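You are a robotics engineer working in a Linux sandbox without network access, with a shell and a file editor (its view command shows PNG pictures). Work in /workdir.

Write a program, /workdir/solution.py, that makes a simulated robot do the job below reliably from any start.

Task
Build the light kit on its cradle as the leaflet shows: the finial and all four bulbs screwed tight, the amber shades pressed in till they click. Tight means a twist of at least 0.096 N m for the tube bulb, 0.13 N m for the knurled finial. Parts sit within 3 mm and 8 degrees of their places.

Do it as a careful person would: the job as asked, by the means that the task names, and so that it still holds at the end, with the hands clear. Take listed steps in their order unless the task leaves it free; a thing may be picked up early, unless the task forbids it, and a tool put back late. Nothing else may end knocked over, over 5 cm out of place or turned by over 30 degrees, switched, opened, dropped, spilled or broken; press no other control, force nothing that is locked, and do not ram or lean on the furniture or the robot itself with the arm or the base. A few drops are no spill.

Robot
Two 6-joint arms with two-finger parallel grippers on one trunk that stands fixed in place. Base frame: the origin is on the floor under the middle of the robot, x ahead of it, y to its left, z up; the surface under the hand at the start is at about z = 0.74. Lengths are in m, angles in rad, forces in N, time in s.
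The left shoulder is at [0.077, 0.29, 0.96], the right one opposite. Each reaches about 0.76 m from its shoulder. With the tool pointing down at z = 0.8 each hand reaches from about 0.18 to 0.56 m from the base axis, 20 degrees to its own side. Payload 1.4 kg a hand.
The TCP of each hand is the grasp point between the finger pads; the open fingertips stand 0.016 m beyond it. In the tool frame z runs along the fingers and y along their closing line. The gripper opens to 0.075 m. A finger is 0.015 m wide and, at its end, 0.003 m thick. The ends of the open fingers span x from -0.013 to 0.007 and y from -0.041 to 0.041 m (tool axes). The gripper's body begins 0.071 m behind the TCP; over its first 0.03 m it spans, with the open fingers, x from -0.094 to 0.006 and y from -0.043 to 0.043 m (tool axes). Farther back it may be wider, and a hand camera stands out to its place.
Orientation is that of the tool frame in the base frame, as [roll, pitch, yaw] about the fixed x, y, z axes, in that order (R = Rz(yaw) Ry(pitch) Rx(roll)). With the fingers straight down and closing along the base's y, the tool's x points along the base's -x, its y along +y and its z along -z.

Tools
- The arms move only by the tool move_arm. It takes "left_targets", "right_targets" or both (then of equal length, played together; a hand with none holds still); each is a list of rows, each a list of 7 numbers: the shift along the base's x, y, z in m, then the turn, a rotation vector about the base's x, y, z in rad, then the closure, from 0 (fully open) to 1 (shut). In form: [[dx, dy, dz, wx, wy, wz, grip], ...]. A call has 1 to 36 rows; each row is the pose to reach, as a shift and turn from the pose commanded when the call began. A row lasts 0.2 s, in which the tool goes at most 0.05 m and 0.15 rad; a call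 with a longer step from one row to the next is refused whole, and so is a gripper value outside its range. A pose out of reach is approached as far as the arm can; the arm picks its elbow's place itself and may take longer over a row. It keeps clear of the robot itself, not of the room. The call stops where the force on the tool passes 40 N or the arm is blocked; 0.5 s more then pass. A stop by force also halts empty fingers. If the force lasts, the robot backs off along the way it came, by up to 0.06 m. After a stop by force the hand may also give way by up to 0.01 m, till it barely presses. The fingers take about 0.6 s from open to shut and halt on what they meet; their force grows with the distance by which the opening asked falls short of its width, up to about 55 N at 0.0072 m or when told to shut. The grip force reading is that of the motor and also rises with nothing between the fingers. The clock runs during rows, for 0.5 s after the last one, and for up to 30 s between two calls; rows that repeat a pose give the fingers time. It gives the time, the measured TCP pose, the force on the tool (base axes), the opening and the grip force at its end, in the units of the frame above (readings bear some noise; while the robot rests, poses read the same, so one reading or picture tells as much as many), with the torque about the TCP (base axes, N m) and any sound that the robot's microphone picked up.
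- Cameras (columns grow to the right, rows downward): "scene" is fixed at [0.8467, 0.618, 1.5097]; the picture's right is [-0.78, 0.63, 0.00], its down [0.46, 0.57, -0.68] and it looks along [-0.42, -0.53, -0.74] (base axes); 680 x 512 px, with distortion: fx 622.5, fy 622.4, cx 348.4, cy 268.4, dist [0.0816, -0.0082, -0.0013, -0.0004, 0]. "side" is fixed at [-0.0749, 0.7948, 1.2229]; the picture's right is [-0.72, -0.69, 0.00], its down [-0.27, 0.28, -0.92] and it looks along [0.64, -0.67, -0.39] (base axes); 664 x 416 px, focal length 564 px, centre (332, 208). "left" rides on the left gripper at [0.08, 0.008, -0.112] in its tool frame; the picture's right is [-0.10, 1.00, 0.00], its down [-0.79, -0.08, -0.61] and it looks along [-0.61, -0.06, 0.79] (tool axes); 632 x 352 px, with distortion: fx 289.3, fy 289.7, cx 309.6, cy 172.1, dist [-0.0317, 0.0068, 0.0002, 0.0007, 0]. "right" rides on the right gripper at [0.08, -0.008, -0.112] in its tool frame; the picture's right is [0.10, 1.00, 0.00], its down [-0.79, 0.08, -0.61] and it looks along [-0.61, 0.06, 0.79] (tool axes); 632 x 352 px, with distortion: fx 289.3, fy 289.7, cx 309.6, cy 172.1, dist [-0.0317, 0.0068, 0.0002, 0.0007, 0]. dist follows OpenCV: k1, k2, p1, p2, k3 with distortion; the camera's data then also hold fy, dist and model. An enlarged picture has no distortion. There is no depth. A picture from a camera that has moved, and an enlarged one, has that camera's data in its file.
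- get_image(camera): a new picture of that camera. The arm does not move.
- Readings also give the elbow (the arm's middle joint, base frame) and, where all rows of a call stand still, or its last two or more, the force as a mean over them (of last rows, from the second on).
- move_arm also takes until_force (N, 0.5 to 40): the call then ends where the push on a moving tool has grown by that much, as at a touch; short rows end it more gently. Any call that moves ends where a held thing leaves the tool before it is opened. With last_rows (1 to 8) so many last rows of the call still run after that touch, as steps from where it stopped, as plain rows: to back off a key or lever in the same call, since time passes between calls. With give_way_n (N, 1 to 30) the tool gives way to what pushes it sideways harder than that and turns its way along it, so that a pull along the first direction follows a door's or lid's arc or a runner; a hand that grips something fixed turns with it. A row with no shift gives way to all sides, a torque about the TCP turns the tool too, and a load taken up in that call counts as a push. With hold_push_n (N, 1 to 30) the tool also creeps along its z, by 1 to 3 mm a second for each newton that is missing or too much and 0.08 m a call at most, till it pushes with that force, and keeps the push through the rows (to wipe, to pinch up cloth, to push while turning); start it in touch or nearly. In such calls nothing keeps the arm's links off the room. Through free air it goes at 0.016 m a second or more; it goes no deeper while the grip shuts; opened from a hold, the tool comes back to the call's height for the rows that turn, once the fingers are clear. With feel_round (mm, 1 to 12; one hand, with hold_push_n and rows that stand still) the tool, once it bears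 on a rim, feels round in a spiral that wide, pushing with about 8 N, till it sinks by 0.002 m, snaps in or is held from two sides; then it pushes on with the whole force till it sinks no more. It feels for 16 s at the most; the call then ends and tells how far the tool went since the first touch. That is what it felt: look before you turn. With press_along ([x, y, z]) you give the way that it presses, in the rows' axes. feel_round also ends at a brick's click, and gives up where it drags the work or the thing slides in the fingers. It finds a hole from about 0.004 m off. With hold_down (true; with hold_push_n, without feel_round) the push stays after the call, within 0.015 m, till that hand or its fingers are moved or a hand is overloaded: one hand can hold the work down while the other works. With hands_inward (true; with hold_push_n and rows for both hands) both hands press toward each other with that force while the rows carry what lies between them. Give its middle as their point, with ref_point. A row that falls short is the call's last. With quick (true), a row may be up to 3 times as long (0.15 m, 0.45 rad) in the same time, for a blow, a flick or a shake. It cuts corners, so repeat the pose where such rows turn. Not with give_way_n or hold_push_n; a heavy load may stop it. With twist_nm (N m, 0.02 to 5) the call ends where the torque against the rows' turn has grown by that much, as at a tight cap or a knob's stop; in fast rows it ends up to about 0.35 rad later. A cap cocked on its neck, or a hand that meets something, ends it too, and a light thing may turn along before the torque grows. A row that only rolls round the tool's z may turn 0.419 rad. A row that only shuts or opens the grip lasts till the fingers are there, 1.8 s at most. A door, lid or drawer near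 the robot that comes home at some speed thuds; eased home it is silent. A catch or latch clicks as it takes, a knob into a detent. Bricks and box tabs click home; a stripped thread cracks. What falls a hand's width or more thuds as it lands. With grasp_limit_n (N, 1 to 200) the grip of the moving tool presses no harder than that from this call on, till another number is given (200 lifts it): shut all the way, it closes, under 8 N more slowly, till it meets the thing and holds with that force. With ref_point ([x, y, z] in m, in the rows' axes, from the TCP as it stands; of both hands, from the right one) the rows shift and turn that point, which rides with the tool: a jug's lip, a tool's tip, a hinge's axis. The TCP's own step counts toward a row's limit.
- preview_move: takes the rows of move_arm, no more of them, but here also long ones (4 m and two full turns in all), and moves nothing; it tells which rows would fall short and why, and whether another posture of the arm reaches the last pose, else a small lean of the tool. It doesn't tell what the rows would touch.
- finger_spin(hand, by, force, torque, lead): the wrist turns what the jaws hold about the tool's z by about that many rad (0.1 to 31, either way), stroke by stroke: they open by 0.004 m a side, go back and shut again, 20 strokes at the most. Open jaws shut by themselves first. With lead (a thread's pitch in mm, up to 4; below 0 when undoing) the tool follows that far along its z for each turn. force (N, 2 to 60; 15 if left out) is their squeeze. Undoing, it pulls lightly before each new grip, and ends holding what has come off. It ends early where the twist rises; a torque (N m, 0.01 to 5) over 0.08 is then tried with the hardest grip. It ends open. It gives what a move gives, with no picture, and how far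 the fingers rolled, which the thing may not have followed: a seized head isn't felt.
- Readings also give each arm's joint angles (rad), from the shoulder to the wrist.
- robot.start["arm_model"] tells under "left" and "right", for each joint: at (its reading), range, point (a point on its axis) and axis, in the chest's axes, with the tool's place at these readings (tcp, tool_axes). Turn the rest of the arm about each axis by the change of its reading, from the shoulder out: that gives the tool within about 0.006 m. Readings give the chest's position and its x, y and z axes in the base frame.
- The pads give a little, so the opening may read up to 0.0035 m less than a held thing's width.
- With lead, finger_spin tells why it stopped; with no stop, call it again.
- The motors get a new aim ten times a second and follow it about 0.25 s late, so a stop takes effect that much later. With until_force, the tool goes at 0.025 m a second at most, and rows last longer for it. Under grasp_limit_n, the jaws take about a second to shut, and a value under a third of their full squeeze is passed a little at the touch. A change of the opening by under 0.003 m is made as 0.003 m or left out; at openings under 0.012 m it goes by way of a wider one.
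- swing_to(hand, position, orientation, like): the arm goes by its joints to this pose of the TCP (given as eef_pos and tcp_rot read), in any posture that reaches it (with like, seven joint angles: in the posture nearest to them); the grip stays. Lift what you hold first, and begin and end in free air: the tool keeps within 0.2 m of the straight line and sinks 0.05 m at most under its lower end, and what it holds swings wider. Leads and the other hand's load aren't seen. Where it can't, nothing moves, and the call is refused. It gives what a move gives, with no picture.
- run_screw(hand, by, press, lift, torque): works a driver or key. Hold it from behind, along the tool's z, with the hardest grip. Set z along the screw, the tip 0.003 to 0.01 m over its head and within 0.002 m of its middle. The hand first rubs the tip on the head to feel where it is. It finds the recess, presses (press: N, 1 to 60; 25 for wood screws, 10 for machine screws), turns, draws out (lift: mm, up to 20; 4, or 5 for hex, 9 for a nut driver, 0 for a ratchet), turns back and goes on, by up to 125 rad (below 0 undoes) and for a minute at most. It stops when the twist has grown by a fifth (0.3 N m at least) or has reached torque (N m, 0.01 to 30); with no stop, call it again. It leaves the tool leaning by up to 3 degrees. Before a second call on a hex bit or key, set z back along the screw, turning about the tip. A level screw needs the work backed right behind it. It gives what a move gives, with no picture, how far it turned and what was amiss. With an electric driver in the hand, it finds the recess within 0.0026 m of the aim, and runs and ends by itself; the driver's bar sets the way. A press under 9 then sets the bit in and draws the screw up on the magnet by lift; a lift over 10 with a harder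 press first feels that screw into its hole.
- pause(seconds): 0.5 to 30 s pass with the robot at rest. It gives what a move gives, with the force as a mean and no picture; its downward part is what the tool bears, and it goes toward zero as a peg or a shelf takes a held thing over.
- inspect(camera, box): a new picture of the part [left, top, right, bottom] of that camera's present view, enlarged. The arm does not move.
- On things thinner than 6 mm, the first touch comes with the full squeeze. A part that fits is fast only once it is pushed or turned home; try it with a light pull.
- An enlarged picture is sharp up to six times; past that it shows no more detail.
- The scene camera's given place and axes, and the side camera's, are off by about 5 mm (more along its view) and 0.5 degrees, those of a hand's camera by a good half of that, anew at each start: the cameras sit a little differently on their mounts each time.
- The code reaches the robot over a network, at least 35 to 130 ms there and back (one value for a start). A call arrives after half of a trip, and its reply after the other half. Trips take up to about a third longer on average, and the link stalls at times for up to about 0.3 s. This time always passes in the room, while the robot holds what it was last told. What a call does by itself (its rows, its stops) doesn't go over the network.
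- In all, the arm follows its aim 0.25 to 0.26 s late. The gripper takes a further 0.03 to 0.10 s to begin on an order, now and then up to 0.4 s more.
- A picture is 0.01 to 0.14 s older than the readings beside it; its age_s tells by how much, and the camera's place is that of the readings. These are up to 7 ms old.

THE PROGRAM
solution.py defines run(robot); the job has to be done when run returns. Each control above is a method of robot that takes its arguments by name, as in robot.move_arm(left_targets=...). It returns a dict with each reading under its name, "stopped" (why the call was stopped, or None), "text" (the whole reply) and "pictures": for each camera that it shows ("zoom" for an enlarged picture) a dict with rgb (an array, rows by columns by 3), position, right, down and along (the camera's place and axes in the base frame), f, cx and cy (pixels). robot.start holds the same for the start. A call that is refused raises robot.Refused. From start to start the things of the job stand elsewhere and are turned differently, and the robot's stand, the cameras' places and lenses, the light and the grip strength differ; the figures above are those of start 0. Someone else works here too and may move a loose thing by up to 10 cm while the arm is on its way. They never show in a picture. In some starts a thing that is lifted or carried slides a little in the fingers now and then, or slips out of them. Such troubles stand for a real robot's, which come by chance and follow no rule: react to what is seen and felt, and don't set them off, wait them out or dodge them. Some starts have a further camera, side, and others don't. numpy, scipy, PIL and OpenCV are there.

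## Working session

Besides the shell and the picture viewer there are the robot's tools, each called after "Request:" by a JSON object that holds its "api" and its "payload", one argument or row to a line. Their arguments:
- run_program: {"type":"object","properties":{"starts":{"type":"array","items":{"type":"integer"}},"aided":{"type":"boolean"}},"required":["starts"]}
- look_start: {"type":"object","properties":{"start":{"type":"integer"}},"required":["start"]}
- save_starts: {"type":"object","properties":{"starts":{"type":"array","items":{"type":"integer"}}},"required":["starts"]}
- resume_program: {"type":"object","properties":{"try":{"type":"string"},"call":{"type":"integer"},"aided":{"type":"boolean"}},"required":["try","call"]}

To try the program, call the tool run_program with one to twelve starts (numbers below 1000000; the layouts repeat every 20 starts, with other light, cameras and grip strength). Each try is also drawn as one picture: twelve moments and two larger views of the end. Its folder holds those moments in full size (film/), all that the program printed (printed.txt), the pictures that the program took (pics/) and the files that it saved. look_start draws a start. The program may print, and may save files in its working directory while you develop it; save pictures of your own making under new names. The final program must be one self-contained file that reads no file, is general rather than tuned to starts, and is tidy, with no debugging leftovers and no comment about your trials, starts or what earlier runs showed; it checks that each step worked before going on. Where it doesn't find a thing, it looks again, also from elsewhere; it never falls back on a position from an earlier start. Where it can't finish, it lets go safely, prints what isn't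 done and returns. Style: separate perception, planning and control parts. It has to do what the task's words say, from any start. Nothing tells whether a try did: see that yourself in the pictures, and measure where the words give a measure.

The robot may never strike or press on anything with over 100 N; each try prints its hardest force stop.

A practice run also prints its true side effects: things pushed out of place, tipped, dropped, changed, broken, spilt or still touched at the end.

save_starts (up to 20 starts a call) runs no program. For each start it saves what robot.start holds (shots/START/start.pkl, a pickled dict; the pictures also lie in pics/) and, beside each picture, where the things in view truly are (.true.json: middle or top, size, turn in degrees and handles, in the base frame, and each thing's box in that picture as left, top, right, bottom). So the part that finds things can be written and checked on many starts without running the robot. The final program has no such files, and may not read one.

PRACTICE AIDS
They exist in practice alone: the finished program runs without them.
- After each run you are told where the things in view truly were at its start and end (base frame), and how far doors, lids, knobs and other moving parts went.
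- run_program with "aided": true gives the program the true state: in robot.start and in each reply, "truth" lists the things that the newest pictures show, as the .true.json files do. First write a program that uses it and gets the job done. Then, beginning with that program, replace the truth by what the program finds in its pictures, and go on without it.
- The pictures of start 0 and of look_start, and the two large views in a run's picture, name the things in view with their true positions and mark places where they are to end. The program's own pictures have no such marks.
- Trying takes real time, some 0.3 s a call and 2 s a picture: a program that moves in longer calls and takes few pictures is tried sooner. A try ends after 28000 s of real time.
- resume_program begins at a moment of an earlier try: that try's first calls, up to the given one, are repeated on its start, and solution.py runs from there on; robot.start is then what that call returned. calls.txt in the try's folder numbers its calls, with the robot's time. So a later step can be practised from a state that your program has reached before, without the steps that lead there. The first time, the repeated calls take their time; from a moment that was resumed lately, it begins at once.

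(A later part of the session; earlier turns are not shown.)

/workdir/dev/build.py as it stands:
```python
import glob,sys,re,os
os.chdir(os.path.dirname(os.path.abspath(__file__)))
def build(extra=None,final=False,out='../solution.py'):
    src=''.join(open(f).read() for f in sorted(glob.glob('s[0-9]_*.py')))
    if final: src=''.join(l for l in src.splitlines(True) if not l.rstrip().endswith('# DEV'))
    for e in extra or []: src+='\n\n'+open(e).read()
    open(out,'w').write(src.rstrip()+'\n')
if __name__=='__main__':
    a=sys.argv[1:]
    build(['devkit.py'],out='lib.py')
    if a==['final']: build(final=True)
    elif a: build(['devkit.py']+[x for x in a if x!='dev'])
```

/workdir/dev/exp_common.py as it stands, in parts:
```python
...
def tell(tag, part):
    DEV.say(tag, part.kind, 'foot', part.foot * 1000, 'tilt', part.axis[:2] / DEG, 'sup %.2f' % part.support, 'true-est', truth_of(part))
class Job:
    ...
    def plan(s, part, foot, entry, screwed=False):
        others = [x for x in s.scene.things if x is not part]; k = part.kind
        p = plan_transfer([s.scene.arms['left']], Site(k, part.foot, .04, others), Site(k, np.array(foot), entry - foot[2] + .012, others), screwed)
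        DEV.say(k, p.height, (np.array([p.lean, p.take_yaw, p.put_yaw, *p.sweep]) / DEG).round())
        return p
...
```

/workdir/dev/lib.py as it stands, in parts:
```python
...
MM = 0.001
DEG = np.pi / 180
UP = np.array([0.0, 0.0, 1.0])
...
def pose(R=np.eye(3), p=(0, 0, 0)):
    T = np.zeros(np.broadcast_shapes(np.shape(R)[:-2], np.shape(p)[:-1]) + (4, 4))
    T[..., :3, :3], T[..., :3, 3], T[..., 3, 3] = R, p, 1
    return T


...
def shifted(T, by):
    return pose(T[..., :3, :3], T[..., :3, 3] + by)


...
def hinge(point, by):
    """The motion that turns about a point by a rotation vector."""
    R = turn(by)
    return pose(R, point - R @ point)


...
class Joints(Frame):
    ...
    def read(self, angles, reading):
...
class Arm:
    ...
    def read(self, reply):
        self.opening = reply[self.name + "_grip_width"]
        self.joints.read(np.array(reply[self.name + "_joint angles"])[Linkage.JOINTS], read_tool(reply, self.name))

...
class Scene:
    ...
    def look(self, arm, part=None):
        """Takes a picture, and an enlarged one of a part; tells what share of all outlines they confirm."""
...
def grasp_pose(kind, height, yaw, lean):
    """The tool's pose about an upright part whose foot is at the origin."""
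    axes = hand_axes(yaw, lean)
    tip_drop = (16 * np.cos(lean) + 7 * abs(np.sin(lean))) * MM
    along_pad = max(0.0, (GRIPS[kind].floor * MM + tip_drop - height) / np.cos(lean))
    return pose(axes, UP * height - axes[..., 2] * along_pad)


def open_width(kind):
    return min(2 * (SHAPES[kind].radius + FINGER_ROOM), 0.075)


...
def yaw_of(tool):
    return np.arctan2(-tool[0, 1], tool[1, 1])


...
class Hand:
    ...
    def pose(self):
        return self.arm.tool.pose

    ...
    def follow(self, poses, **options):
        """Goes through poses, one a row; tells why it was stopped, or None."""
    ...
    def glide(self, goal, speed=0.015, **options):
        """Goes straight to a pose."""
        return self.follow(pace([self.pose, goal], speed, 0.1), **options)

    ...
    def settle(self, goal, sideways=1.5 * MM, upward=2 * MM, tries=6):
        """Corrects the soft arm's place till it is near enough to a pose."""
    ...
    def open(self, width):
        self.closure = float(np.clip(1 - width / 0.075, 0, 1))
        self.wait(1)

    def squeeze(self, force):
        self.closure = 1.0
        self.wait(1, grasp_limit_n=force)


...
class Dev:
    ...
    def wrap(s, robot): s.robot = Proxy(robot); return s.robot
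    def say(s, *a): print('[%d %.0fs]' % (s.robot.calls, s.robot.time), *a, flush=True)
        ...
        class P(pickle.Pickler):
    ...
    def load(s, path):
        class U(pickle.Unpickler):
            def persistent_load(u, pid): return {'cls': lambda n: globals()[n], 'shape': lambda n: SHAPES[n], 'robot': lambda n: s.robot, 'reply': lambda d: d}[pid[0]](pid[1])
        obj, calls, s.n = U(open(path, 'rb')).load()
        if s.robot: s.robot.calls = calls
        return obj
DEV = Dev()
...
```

```bash
cd /workdir && grep -v "checkpoint" runs/009_start7/printed.txt | cut -c1-150 | head -62; echo; grep -A14 "finial 0.009" runs/009_start0/printed.txt | cut -c1-150 | tail -9;  grep  "stroke\|free" runs/009_start0/printed.txt | cut -c1-100 | head -8
```

```text
[15 11s] mount [-0.94 -0.9   0.78  1.03  0.31 -1.46]
[21 17s] cup 0.008 [ 35.  -5. -20. -60. -15.]
[25 21s] above cup foot [ -20.21 -179.43   -0.06] tilt [0.08 0.04] sup 0.43 true-est [ 0.2  -0.57 -0.34]
[29 24s] near cup foot [ -20.07 -179.63   -0.11] tilt [0.05 0.08] sup 0.69 true-est [ 0.06 -0.38 -0.29]
[32 28s] settled True [-0.22 -0.19  0.45  2.83  2.53 -0.51]
[33 29s] gripped 57.0 13.7 [-0.03  0.2   0.22]
[36 31s] lifted cup foot [ -21.36 -177.99   20.23] tilt [ 0.4  -0.11] sup 0.76 true-est [-1.68 -0.    0.37]
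[36 31s] hold change [ 0.28  0.12  1.4   6.92 -0.91 -4.8 ] w 57.0
[39 34s] over cup foot [ 75.06 -75.92 106.84] tilt [ 0.09 -0.1 ] sup 0.62 true-est [-1.07  0.93 -0.24]
[40 36s] settled True [ 0.64  1.11  0.87  0.45  1.01 -3.73]
[42 36s] over cup foot [ 74.23 -73.94  94.81] tilt [ 0.19 -0.06] sup 0.65 true-est [-1.25  0.95 -0.21]
[43 37s] settled True [ 0.09  0.54  1.23 -0.3  -0.4  -4.33]
[44 40s] down cup foot [ 76.74 -74.25  45.66] tilt [-0.51  0.4 ] sup 0.65 true-est [-1.68  0.21  0.94]
[44 40s] [-0.4 -0.1  1.6]
[48 42s] released cup foot [ 74.97 -74.46  46.33] tilt [ 0.67 -0.37] sup 0.69 true-est [-0.05  0.5  -0.73]
[48 42s] sleeve 0.026000000000000002 [ 40.   0. -20. -65.  25.]
[52 49s] above sleeve foot [-109.93  135.99    0.  ] tilt [-0.03  0.01] sup 0.94 true-est [-0.06  0.01 -0.  ]
[56 52s] near sleeve foot [-110.    135.98    0.01] tilt [-0.05  0.01] sup 0.88 true-est [ 0.02  0.02 -0.01]
[57 54s] settled True [-1.01  1.   -0.51  0.59  2.59 -2.35]
[58 56s] gripped 25.7 7.5 [0.23 0.07 0.34]
[61 57s] lifted sleeve foot [-112.34  136.39   25.53] tilt [ 1.16 -0.08] sup 0.81 true-est [-0.01 -0.36  0.47]
[61 57s] hold change [ 0.38 -0.01  0.34 -2.   15.4   1.73] w 25.7
[64 61s] over sleeve foot [ 77.75 -71.24 103.71] tilt [-1.23  0.24] sup 0.63 true-est [ 0.62 -0.83  0.3 ]
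[65 62s] settled True [ 0.18  1.2   1.15  3.47 -3.33 -3.08]
[67 62s] over sleeve foot [ 74.01 -74.41  94.72] tilt [-0.3  -0.02] sup 0.62 true-est [0.08 0.42 0.28]
[68 64s] settled True [-0.44  0.22  0.57  1.3   0.28 -2.04]
[69 67s] l 5 rows [ 68.89 -72.26  80.75] F [-0.5  0.9  0.3] T [ 0.01  0.01 -0.01] w 25.1 g 14 {'until_force': 4} stopped in row 5 (left hand): the for
[69 67s] down sleeve foot [ 74.55 -74.3   49.26] tilt [ 0.06 -0.16] sup 0.62 true-est [ 0.43 -0.65 -0.26]
[69 67s] [-0.5  0.9  0.3]
[73 69s] released sleeve foot [ 74.45 -74.69  48.3 ] tilt [ 0.89 -0.5 ] sup 0.86 true-est [ 0.29 -0.16  0.7 ]
[73 69s] bulb 0.048 [ 40. -20. -20. -65.  20.]
[77 74s] above bulb foot [-109.88 -314.28    2.99] tilt [0.01 0.02] sup 0.85 true-est [-0.13 63.26 -0.19]
[80 76s] near bulb foot [-109.78 -314.2     2.99] tilt [0.   0.01] sup 0.69 true-est [-0.22 63.2  -0.19]
[81 78s] settled True [ 0.32  1.05 -0.22  5.95 -3.19 -0.91]
[82 80s] gripped 31.099999999999998 12.7 [-0.07  0.1   0.01]
[85 81s] lifted bulb foot [-111.73 -310.24   23.55] tilt [ 0.14 -0.83] sup 0.52 true-est [  1.64  59.79 -20.75]
[85 81s] hold change [-0.19  0.01  0.56  0.59 -5.39 -0.47] w 31.099999999999998
[88 85s] over bulb foot [ 74.39 -78.81 106.66] tilt [-0.29  0.36] sup 0.52 true-est [-184.19  -46.43 -103.86]
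[89 87s] settled True [-0.12 -0.76  0.03  1.22  1.   -1.76]
[91 87s] over bulb foot [ 73.22 -75.16  91.24] tilt [ 0.34 -0.17] sup 0.58 true-est [-183.45  -49.73  -88.44]
[96 92s] settled True [ 0.21  0.2   0.51 -0.24 -3.94  1.97]
[97 94s] l 4 rows [ 74.5  -73.45 122.14] F [-2.5   2.7  -0.91] T [-0.12 -0.1  -0.01] w 31.1 g 12 {'until_force': 4} stopped in row 4 (left hand): the 
[97 94s] down bulb foot [ 74.9  -73.41  76.33] tilt [-0.3  0. ] sup 0.58 true-est [-184.7   -51.59  -73.53]
[98 95s] down bulb foot [ 74.64 -74.08  76.1 ] tilt [-0.19 -0.03] sup 0.58 true-est [-184.51  -50.91  -73.3 ]
[99 98s] stroke 0 turned 84.38575426670927 F [-1.2  0.4 -1.8] T [-0.04  0.2   0.  ] w 31.099999999999998
[103 102s] free bulb foot [ 74.29 -74.27  76.1 ] tilt [0.05 0.08] sup 0.83 true-est [-184.32  -50.78  -73.3 ]
[106 108s] stroke 1 turned 84.07005223871995 F [-3.5   1.4   0.49] T [-0.07  0.21  0.03] w 31.099999999999998
[110 112s] free bulb foot [ 74.28 -74.31  75.57] tilt [0.03 0.08] sup 0.85 true-est [-184.3   -50.74  -72.77]
[113 118s] stroke 2 turned 84.62122656571592 F [-1.5 -0.5 -0.4] T [-0.04  0.13  0.03] w 30.8
[117 122s] free bulb foot [ 74.26 -74.3   74.91] tilt [-0.    0.09] sup 0.84 true-est [-184.26  -50.76  -72.11]
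[120 128s] stroke 3 turned 84.62424716995655 F [-1.4  1.1 -0.5] T [-0.04  0.21  0.02] w 31.099999999999998
[124 131s] free bulb foot [ 74.28 -74.29  74.3 ] tilt [0.06 0.05] sup 0.86 true-est [-184.31  -50.75  -71.5 ]
[127 138s] stroke 4 turned 84.63213427896319 F [-2.9   0.6  -0.41] T [-0.09  0.08  0.05] w 31.099999999999998
[131 142s] free bulb foot [ 74.27 -74.3   73.72] tilt [0.02 0.01] sup 0.79 true-est [-184.28  -50.7   -70.92]
[134 148s] stroke 5 turned 84.84891712367514 F [-1.9  1.7  0.2] T [-0.08  0.01  0.05] w 31.099999999999998
[138 152s] free bulb foot [ 74.27 -74.29  73.14] tilt [0.03 0.06] sup 0.85 true-est [-184.29  -50.75  -70.34]
[141 158s] stroke 6 turned 84.40526770258846 F [0.8 0.1 0.1] T [-0.16  0.15  0.04] w 30.8
[145 162s] free bulb foot [ 74.25 -74.32  72.51] tilt [-0.02  0.01] sup 0.77 true-est [-184.24  -50.68  -69.71]
[148 168s] stroke 7 turned 84.5849860814438 F [ 1.1 -0.5 -1. ] T [-0.06  0.04  0.03] w 31.099999999999998
[152 172s] free bulb foot [ 74.25 -74.28  71.93] tilt [0.   0.08] sup 0.86 true-est [-184.25  -50.77  -69.13]
[155 178s] stroke 8 turned 84.34274637062401 F [-1.1  0.4  0.2] T [-0.18  0.14  0.02] w 31.099999999999998
[159 182s] free bulb foot [ 74.27 -74.27  71.47] tilt [0.04 0.07] sup 0.84 true-est [-184.3   -50.78  -68.67]

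[89 80s] hold change [-0.15 -0.24  0.53  1.34  0.6  -0.63] w 21.5
[92 85s] over finial foot [ -0.81  -3.24 116.9 ] tilt [-0.02 -0.79] sup 0.55 true-est [  1.82   3.45 -55.35]
[94 88s] settled True [-0.25  0.96 -0.92 -3.24  2.57  5.02]
[96 88s] over finial foot [ -1.08   1.04 106.46] tilt [ 0.06 -0.35] sup 0.36 true-est [  2.06  -0.95 -44.91]
[98 90s] settled True [-0.61 -0.13 -1.81 -1.37  2.52 -2.34]
[99 91s] l 2 rows [ -1.25  -4.03 112.85] F [-0.5 -0.3 -0. ] T [ 0.04 -0.03 -0.03] w 21.5 g 16 {'until_force': 4} stopped in row 2 (left hand): the for
[100 92s] down finial foot [ 0.93 -0.31 94.04] tilt [-0.19 -0.03] sup 0.36 true-est [ -0.88  -0.69 -32.49]
[100 92s] checkpoint finial on
[101 97s] stroke 0 turned 174.62926953237246 F [ 2.   -0.69  2.6 ] T [-0.01 -0.03 -0.03] w 21.5
[101 97s] stroke 0 turned 174.62926953237246 F [ 2.   -0.69  2.6 ] T [-0.01 -0.03 -0.03] w 21.5
[105 103s] free finial foot [ 0.06  0.06 94.99] tilt [ 0.03 -0.06] sup 0.60 true-est [ -0.06  -1.04 
[108 112s] stroke 1 turned 175.07784954260896 F [-3.4   1.19  0.1 ] T [ 0.02 -0.02  0.01] w 21.1
[112 118s] free finial foot [ 0.14  0.04 94.45] tilt [ 0.07 -0.18] sup 0.59 true-est [ -0.16  -0.99 
[114 126s] stroke 2 turned 174.98956583060937 F [-3.    0.89 -0.  ] T [ 0.   -0.08  0.06] w 20.7
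[118 132s] free finial foot [ 0.07  0.01 93.95] tilt [ 0.08 -0.04] sup 0.62 true-est [ -0.09  -1.   
[122 142s] stroke 3 turned 175.16543283100407 F [-3.3   0.99  0.2 ] T [-0.05 -0.14  0.05] w 20.7
[126 148s] free finial foot [ 0.    0.08 93.31] tilt [-0.12 -0.07] sup 0.59 true-est [  0.03  -1.06 
```

```bash
cd /workdir
cat > dev/exp1.py <<'E'
def run(robot):
    robot = DEV.wrap(robot); fin = robot.start['time'] > 260
    job = DEV.load('/workdir/runs/009_start0/ck0200.pkl' if fin else '/workdir/runs/009_start7/ck0189.pkl'); P = job.P; sc = job.scene; sc.read(robot.start)
    hand = job.hands['left']; plan = job.cur; part = P['finial'][0] if fin else P['bulb'][3]; DEV.verbose = 0
    g = lambda yaw: shifted(grasp_pose(part.kind, plan.height, yaw, plan.lean), part.foot)
    for force in (30, 60):
        a = plan.sweep[1] - (20 if fin else 0) * DEG
        hand.open(open_width(part.kind)); hand.glide(g(a)); sc.look(hand.arm, part); tell('free', part); hand.settle(g(a), 1 * MM, 1.5 * MM)
        hand.squeeze(force); y0 = yaw_of(hand.pose); ref = hand.pose
        for k in range(1, 21):
            hand.follow(np.array([hinge(part.foot, -UP * 1.5 * DEG * j) @ hand.pose for j in (1, 2)]))
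            r = hand.reply
            DEV.say(force, 3 * k, '%.1f' % ((y0 - yaw_of(hand.pose)) / DEG), 'T', np.array(r['left_ft_torque']), 'F', hand.force, r['left_gripper_force'], (hand.pose[:3, 3] - ref[:3, 3]) * 1000)
    hand.open(open_width(part.kind)); hand.glide(g(a)); sc.look(hand.arm, part); tell('free', part)
E
python3 dev/build.py dev exp_common.py exp1.py
```

```text
(no output)
```

Request:
{"api": "resume_program", "payload": {
  "try": "009_start7",
  "call": 189
}}

```text
start 7: the program ran to its end; ended at 281 s after 56 calls; force stops 0; side effects: none; picture: runs/010_start7/film.png
truly, at the start (base frame, m): shade cup middle [0.593, -0.02, 0.755], turned -90.0 degrees; socket sleeve middle [0.413, 0.47, 0.766], turned -90.0 degrees; shade cup middle [0.593, -0.11, 0.755], turned -90.0 degrees; socket sleeve middle [0.413, 0.412, 0.766], turned -90.0 degrees; shade cup middle [0.503, -0.02, 0.755], turned -90.0 degrees; socket sleeve middle [0.413, 0.354, 0.766], turned -90.0 degrees; shade cup middle [0.503, -0.11, 0.755], turned -90.0 degrees; socket sleeve middle [0.413, 0.296, 0.766], turned -90.0 degrees; center cap middle [0.383, 0.16, 0.756], turned -90.0 degrees; finial neck middle [0.383, 0.228, 0.76], turned -90.0 degrees; tube bulb middle [0.413, 0.035, 0.79], turned 90.0 degrees; amber shade middle [0.593, 0.43, 0.799], turned 90.0 degrees; tube bulb middle [0.413, -0.028, 0.79], turned 90.0 degrees; amber shade middle [0.593, 0.335, 0.799], turned 90.0 degrees; tube bulb middle [0.413, -0.091, 0.79], turned 90.0 degrees; amber shade middle [0.498, 0.43, 0.799], turned 90.0 degrees
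truly, at the end (base frame, m): shade cup middle [0.593, -0.02, 0.755], turned -90.0 degrees; socket sleeve middle [0.413, 0.47, 0.766], turned -90.0 degrees; shade cup middle [0.593, -0.11, 0.755], turned -90.0 degrees; socket sleeve middle [0.413, 0.412, 0.766], turned -90.0 degrees; shade cup middle [0.597, 0.085, 0.801], turned -106.0 degrees; socket sleeve middle [0.413, 0.354, 0.766], turned -90.0 degrees; shade cup middle [0.503, -0.11, 0.755], turned -90.0 degrees; socket sleeve middle [0.597, 0.085, 0.815], turned -107.0 degrees; center cap middle [0.383, 0.16, 0.756], turned -90.0 degrees; finial neck middle [0.383, 0.228, 0.76], turned -90.0 degrees; tube bulb middle [0.413, 0.035, 0.79], turned 90.0 degrees; amber shade middle [0.593, 0.43, 0.799], turned 90.0 degrees; tube bulb middle [0.413, -0.028, 0.79], turned 90.0 degrees; amber shade middle [0.593, 0.335, 0.799], turned 90.0 degrees; tube bulb middle [0.413, -0.091, 0.79], turned 90.0 degrees; amber shade middle [0.498, 0.43, 0.799], turned 90.0 degrees
.7 [ 0.94 -1.41 -0.71]
[210 244s] 30 45 40.7 T [ 0.16 -0.02  0.81] F [ 0.89 -2.5   0.7 ] 31.0 [ 0.83 -1.11 -0.17]
[211 245s] 30 48 42.9 T [0.23 0.02 0.92] F [ 1.09 -2.4   0.8 ] 32.6 [ 0.81 -1.1  -1.03]
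[212 246s] 30 51 46.4 T [0.12 0.01 0.78] F [-0.7 -1.6 -0. ] 33.3 [ 0.4  -0.68 -0.81]
[213 247s] 30 54 49.9 T [ 0.13 -0.03  0.89] F [-3.3  -0.79  0.39] 32.7 [-0.49 -0.19 -1.08]
[214 248s] 30 57 53.8 T [ 0.01 -0.04  0.51] F [-1.3 -0.3  0.1] 31.6 [-0.32 -0.91 -0.72]
[215 249s] 30 60 57.3 T [0.02 0.02 0.48] F [ 1.59 -1.9   0.5 ] 30.1 [ 0.31 -1.35 -0.25]
[219 253s] free bulb foot [ 74.26 -74.34  69.04] tilt [0.07 0.05] sup 0.75 true-est None
[222 257s] 60 3 0.6 T [0.36 0.44 0.67] F [ 2.79 -3.21  1.71] 53.2 [-0.4  -0.4   0.28]
[223 258s] 60 6 1.4 T [0.41 0.29 1.23] F [-0.11 -3.    1.4 ] 52.7 [-0.1  -0.17  0.26]
[224 259s] 60 9 3.8 T [0.41 0.32 1.27] F [ 0.89 -3.6   1.6 ] 52.8 [-0.45 -0.14 -0.11]
[225 260s] 60 12 6.4 T [0.13 0.12 1.22] F [-0.11 -2.3   2.  ] 52.2 [ 0.11 -0.28 -0.08]
[226 261s] 60 15 11.3 T [-0.11 -0.08  0.65] F [-0.31 -0.3   2.2 ] 53.4 [ 1.14 -1.08 -0.01]
[227 262s] 60 18 13.2 T [-0.04  0.01  0.89] F [-1.01 -1.2   1.7 ] 53.2 [ 1.59 -0.94 -0.19]
[228 263s] 60 21 15.4 T [0.28 0.05 1.16] F [-3.11 -1.79  0.39] 53.0 [ 1.96 -0.01 -0.66]
[229 264s] 60 24 17.4 T [0.26 0.11 1.5 ] F [-2.71 -3.19  2.09] 52.9 [ 2.21 -0.27 -0.55]
[230 265s] 60 27 20.5 T [0.34 0.37 1.44] F [ 2.28 -4.51  1.51] 53.4 [ 2.91 -0.43  0.47]
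[231 266s] 60 30 24.9 T [0.05 0.05 0.86] F [ 0.99 -2.1   0.1 ] 53.2 [ 3.64 -2.35 -0.08]
[232 267s] 60 33 27.3 T [0.3  0.2  1.16] F [ 2.59 -3.91  1.41] 53.3 [ 4.92 -1.23  0.55]
[233 268s] 60 36 30.6 T [0.08 0.01 1.  ] F [ 0.39 -2.6   0.7 ] 53.3 [ 5.04 -2.99 -0.13]
[234 269s] 60 39 33.7 T [0.11 0.16 1.02] F [ 4.88 -5.21  0.81] 52.8 [ 5.93 -2.67  0.62]
[235 270s] 60 42 35.6 T [0.13 0.09 1.2 ] F [ 2.69 -3.51  0.61] 53.5 [ 6.29 -2.95  0.34]
[236 271s] 60 45 38.5 T [ 0.16 -0.04  1.22] F [ 2.09 -3.61  0.01] 52.7 [ 6.69 -3.13 -0.02]
[237 272s] 60 48 41.0 T [-0.04 -0.03  1.22] F [ 2.69 -2.81  0.11] 52.5 [ 6.98 -4.32  0.2 ]
[238 274s] 60 51 43.3 T [0.15 0.24 1.51] F [ 3.89 -4.81 -0.49] 54.0 [ 7.07 -4.04  0.65]
[239 274s] 60 54 45.9 T [0.09 0.13 1.42] F [ 2.39 -4.01  0.01] 52.9 [ 7.15 -4.33  0.44]
[240 276s] 60 57 52.1 T [0.01 0.22 0.85] F [ 5.19 -2.51  0.51] 52.7 [ 7.48 -6.16  1.62]
[241 276s] 60 60 54.7 T [-0.05 -0.09  1.05] F [ 1.79 -2.8   0.6 ] 53.1 [ 7.58 -7.57  1.26]
[245 281s] free bulb foot [ 74.26 -74.35  69.05] tilt [0.09 0.11] sup 0.79 true-est None
```

Request:
{"api": "resume_program", "payload": {
  "try": "009_start0",
  "call": 200
}}

```text
start 0: the program ran to its end; ended at 356 s after 56 calls; force stops 0; side effects: none; picture: runs/011_start0/film.png
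truly, at the start (base frame, m): shade cup middle [0.593, -0.02, 0.755], turned -90.0 degrees; socket sleeve middle [0.413, 0.47, 0.766], turned -90.0 degrees; shade cup middle [0.593, -0.11, 0.755], turned -90.0 degrees; socket sleeve middle [0.413, 0.412, 0.766], turned -90.0 degrees; shade cup middle [0.503, -0.02, 0.755], turned -90.0 degrees; socket sleeve middle [0.413, 0.354, 0.766], turned -90.0 degrees; shade cup middle [0.503, -0.11, 0.755], turned -90.0 degrees; socket sleeve middle [0.413, 0.296, 0.766], turned -90.0 degrees; center cap middle [0.383, 0.16, 0.756], turned -90.0 degrees; finial neck middle [0.383, 0.228, 0.76], turned -90.0 degrees; tube bulb middle [0.413, 0.035, 0.79], turned 90.0 degrees; amber shade middle [0.593, 0.43, 0.799], turned 90.0 degrees; tube bulb middle [0.413, -0.028, 0.79], turned 90.0 degrees; amber shade middle [0.593, 0.335, 0.799], turned 90.0 degrees; tube bulb middle [0.413, -0.091, 0.79], turned 90.0 degrees; amber shade middle [0.498, 0.43, 0.799], turned 90.0 degrees
truly, at the end (base frame, m): shade cup middle [0.593, -0.02, 0.755], turned -90.0 degrees; socket sleeve middle [0.413, 0.47, 0.766], turned -90.0 degrees; shade cup middle [0.593, -0.11, 0.755], turned -90.0 degrees; socket sleeve middle [0.413, 0.412, 0.766], turned -90.0 degrees; shade cup middle [0.503, -0.02, 0.755], turned -90.0 degrees; socket sleeve middle [0.413, 0.354, 0.766], turned -90.0 degrees; shade cup middle [0.503, -0.11, 0.755], turned -90.0 degrees; socket sleeve middle [0.413, 0.296, 0.766], turned -90.0 degrees; center cap middle [0.523, 0.161, 0.808], turned -81.0 degrees; finial neck middle [0.523, 0.16, 0.826], turned -104.0 degrees; tube bulb middle [0.413, 0.035, 0.79], turned 90.0 degrees; amber shade middle [0.593,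 0.43, 0.799], turned 90.0 degrees; tube bulb middle [0.413, -0.028, 0.79], turned 90.0 degrees; amber shade middle [0.593, 0.335, 0.799], turned 90.0 degrees; tube bulb middle [0.413, -0.091, 0.79], turned 90.0 degrees; amber shade middle [0.498, 0.43, 0.799], turned 90.0 degrees
0.92  0.22]
[221 320s] 30 45 44.0 T [-0.02 -0.02  0.1 ] F [0.82 0.47 0.  ] 26.3 [-1.73  0.98  0.1 ]
[222 321s] 30 48 45.9 T [ 0.   -0.02  0.4 ] F [-0.57  0.82  0.6 ] 27.3 [-2.12  1.04 -0.45]
[223 322s] 30 51 49.6 T [-0.03  0.02  0.16] F [ 1.59 -0.26  0.3 ] 26.2 [-1.53  1.74  0.07]
[224 323s] 30 54 52.6 T [0.03 0.01 0.17] F [-0.68  0.43 -0.1 ] 26.5 [-1.73  1.12 -0.27]
[225 324s] 30 57 55.5 T [-0.01 -0.03  0.2 ] F [-0.48  0.52 -0.4 ] 26.7 [-1.2   1.32 -0.02]
[226 325s] 30 60 58.5 T [ 0.02 -0.02  0.2 ] F [1.61 0.24 0.8 ] 27.0 [-0.3   2.09 -0.12]
[230 329s] free finial foot [ 0.03  0.19 88.  ] tilt [-0.02  0.12] sup 0.89 true-est None
[233 333s] 60 3 1.6 T [-0.13 -0.14  0.05] F [-0.69  0.32  0.6 ] 55.1 [-0.09  0.02  0.12]
[234 334s] 60 6 5.0 T [-0.11 -0.11  0.17] F [ 1.19 -0.15  2.  ] 55.0 [0.14 0.5  0.19]
[235 335s] 60 9 7.4 T [-0.03 -0.09  0.26] F [-1.79  0.36  0.7 ] 54.9 [-0.26  0.45 -0.26]
[236 336s] 60 12 9.7 T [0.15 0.18 0.41] F [ 1.66 -1.16  0.7 ] 54.6 [0.33 1.27 0.54]
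[237 337s] 60 15 12.6 T [-0.07 -0.07  0.35] F [ 0.47 -0.72  1.9 ] 54.8 [0.04 0.15 0.22]
[238 338s] 60 18 15.5 T [0.04 0.   0.36] F [ 1.34 -1.75  0.7 ] 55.5 [-0.07 -0.17  0.67]
[239 339s] 60 21 18.2 T [-0.12 -0.01  0.35] F [-1.5   0.05  0.7 ] 54.9 [ 0.02 -0.22 -0.32]
[240 340s] 60 24 21.1 T [-0.03 -0.04  0.34] F [ 0.79 -0.33  1.3 ] 54.2 [0.22 0.97 0.25]
[241 341s] 60 27 24.5 T [-0.03 -0.05  0.32] F [ 0.55 -1.23  2.3 ] 55.0 [0.31 1.15 0.24]
[242 342s] 60 30 27.5 T [-0.09 -0.08  0.33] F [ 0.37 -0.81  0.7 ] 55.1 [0.31 1.24 0.1 ]
[243 343s] 60 33 30.5 T [-0.05 -0.08  0.31] F [0.7  0.07 1.3 ] 54.8 [0.61 1.54 0.17]
[244 344s] 60 36 34.0 T [-0.06 -0.03  0.23] F [-0.79  0.52  1.3 ] 55.0 [ 0.39  1.73 -0.33]
[245 345s] 60 39 37.1 T [-0.02  0.05  0.31] F [ 2.64 -1.7   1.3 ] 54.8 [ 0.58  2.49 -0.04]
[246 346s] 60 42 40.2 T [-0.08 -0.04  0.19] F [0.33 0.79 0.4 ] 54.8 [-0.02  1.31 -0.18]
[247 347s] 60 45 43.4 T [-0.13 -0.06  0.16] F [0.1  0.19 1.  ] 54.9 [-0.13  1.38  0.01]
[248 348s] 60 48 46.0 T [-0.1  -0.03  0.26] F [-0.74  1.72  1.2 ] 54.7 [-0.42  1.28 -0.31]
[249 349s] 60 51 48.7 T [ 0.   -0.04  0.32] F [ 0.76 -1.13  0.8 ] 55.2 [-0.22  2.33 -0.24]
[250 350s] 60 54 51.7 T [0.02 0.   0.38] F [-1.17  1.04  2.3 ] 55.2 [-0.51  1.43 -0.46]
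[251 351s] 60 57 54.3 T [-0.01 -0.02  0.32] F [ 0.06 -1.2  -0.  ] 54.8 [-0.19  2.3  -0.58]
[252 352s] 60 60 57.1 T [0.01 0.05 0.42] F [ 1.37 -0.85  2.2 ] 55.0 [-0.1   1.67 -0.06]
[256 356s] free finial foot [ 0.08  0.25 87.95] tilt [-0.05  0.16] sup 0.91 true-est None
```

```bash
cd /workdir && head -16 runs/010_start7/printed.txt | cut -c1-110; head -16 runs/011_start0/printed.txt | cut -c1-110; grep -il "crack\|sound\|click" runs/01[01]*/printed.txt; tail -3 runs/010_start7/calls.txt
```

```text
[193 225s] free bulb foot [ 74.29 -74.33  69.  ] tilt [0.1  0.04] sup 0.86 true-est None
[196 230s] 30 3 2.0 T [-0.11  0.06  0.18] F [ 0.6 -0.2  1.2] 26.4 [-0.78 -0.86 -0.23]
[197 230s] 30 6 5.2 T [-0.06  0.13  0.2 ] F [ 2.39 -1.31  0.91] 26.3 [-1.25 -2.88  0.17]
[198 232s] 30 9 7.1 T [0.07 0.   0.4 ] F [-3.2  -0.49  0.89] 26.6 [-0.86 -0.6  -0.41]
[199 233s] 30 12 9.9 T [0.06 0.03 0.52] F [ 0.29 -2.9   1.3 ] 29.1 [-1.55 -0.6   0.08]
[200 234s] 30 15 12.2 T [0.   0.06 0.5 ] F [-0.9  0.   1.3] 30.8 [-1.35 -1.02 -0.27]
[201 235s] 30 18 15.1 T [0.16 0.11 0.69] F [ 1.69 -2.8   1.7 ] 30.4 [-0.16 -0.34  0.29]
[202 236s] 30 21 17.2 T [0.09 0.06 0.73] F [-0.21 -1.1   2.2 ] 31.1 [-0.09 -0.77 -0.27]
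[203 237s] 30 24 19.6 T [0.23 0.12 0.79] F [ 1.69 -3.4   0.3 ] 32.3 [ 0.1  -0.32  0.29]
[204 238s] 30 27 22.6 T [0.24 0.09 0.93] F [-0.31 -1.5   3.9 ] 32.5 [-0.09 -0.35 -0.45]
[205 239s] 30 30 25.8 T [0.13 0.14 0.72] F [ 0.79 -2.    1.  ] 32.6 [-0.29 -0.61 -0.28]
[206 240s] 30 33 29.5 T [-0.01  0.16  0.67] F [ 0.7 -1.4  0.1] 32.5 [-1.14 -1.54 -0.13]
[207 241s] 30 36 33.3 T [0.04 0.04 0.39] F [ 1.1 -1.4 -0.2] 30.9 [ 0.1  -0.91 -0.37]
[208 242s] 30 39 36.3 T [0.11 0.04 0.54] F [ 1.49 -2.4   1.1 ] 30.0 [ 0.89 -0.99 -0.12]
[209 243s] 30 42 38.6 T [0.05 0.09 0.61] F [-0.3 -0.4  1.5] 30.7 [ 0.94 -1.41 -0.71]
[210 244s] 30 45 40.7 T [ 0.16 -0.02  0.81] F [ 0.89 -2.5   0.7 ] 31.0 [ 0.83 -1.11 -0.17]
[204 302s] free finial foot [-0.01  0.12 88.06] tilt [0.02 0.06] sup 0.86 true-est None
[207 306s] 30 3 2.2 T [-0.02 -0.01  0.13] F [ 1.07 -0.74  0.1 ] 26.3 [0.02 0.22 0.15]
[208 307s] 30 6 4.5 T [-0.02 -0.12  0.13] F [-2.77  0.71 -0.4 ] 26.8 [-0.57 -0.45 -0.39]
[209 308s] 30 9 7.2 T [-0.09 -0.11  0.17] F [-1.67  0.86 -0.2 ] 26.9 [-0.51 -1.13 -0.24]
[210 309s] 30 12 10.8 T [-0.06 -0.05  0.25] F [0.7  0.07 1.1 ] 26.7 [-0.66 -0.93 -0.03]
[211 310s] 30 15 13.6 T [-0.05  0.01  0.23] F [ 0.04  1.   -1.  ] 27.0 [-0.56  0.04 -0.09]
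[212 311s] 30 18 16.4 T [0.02 0.01 0.16] F [ 1.28 -0.65 -0.4 ] 26.9 [-0.35 -0.05  0.16]
[213 312s] 30 21 19.7 T [ 0.01 -0.01  0.14] F [ 1.27 -0.75  0.4 ] 27.9 [-0.07  0.22  0.26]
[214 313s] 30 24 22.8 T [-0.04 -0.02  0.21] F [0.25 1.29 0.4 ] 28.0 [ 0.21 -0.31 -0.26]
[215 314s] 30 27 25.9 T [-0.01 -0.01  0.16] F [ 1.41  0.15 -0.2 ] 28.2 [ 0.7   0.28 -0.01]
[216 315s] 30 30 28.9 T [-0.01 -0.06  0.09] F [ 1.33  0.75 -0.6 ] 28.4 [0.59 0.65 0.12]
[217 316s] 30 33 31.5 T [0.05 0.05 0.21] F [ 2.76 -1.21  0.3 ] 28.0 [0.29 1.25 0.36]
[218 317s] 30 36 35.2 T [-0.11 -0.06  0.07] F [1.3  0.05 0.4 ] 27.4 [-0.51  0.45 -0.09]
[219 318s] 30 39 38.1 T [0.01 0.03 0.11] F [2.61 0.2  0.81] 26.5 [-0.93  1.41  0.35]
[220 319s] 30 42 41.3 T [-0.03 -0.04  0.11] F [0.61 0.37 1.4 ] 26.0 [-1.32  0.92  0.22]
[221 320s] 30 45 44.0 T [-0.02 -0.02  0.1 ] F [0.82 0.47 0.  ] 26.3 [-1.73  0.98  0.1 ]
243 280.6 s move_arm
244 280.7 s get_image
245 280.9 s inspect
```

```bash
cd /workdir; wc -l dev/*.py
```

```text
    83 dev/ba.py
    12 dev/build.py
    63 dev/devkit.py
    35 dev/err.py
    14 dev/exp1.py
   103 dev/exp_common.py
    68 dev/fing.py
    23 dev/fing0.py
    36 dev/geo.py
    32 dev/kin.py
  1188 dev/lib.py
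    38 dev/pnp.py
   104 dev/s1_base.py
   164 dev/s2_models.py
   272 dev/s3_vision.py
   324 dev/s4_belief.py
   187 dev/s5_plan.py
    72 dev/s6_control.py
     3 dev/show.py
     8 dev/t.py
    34 dev/util.py
  2863 total
```

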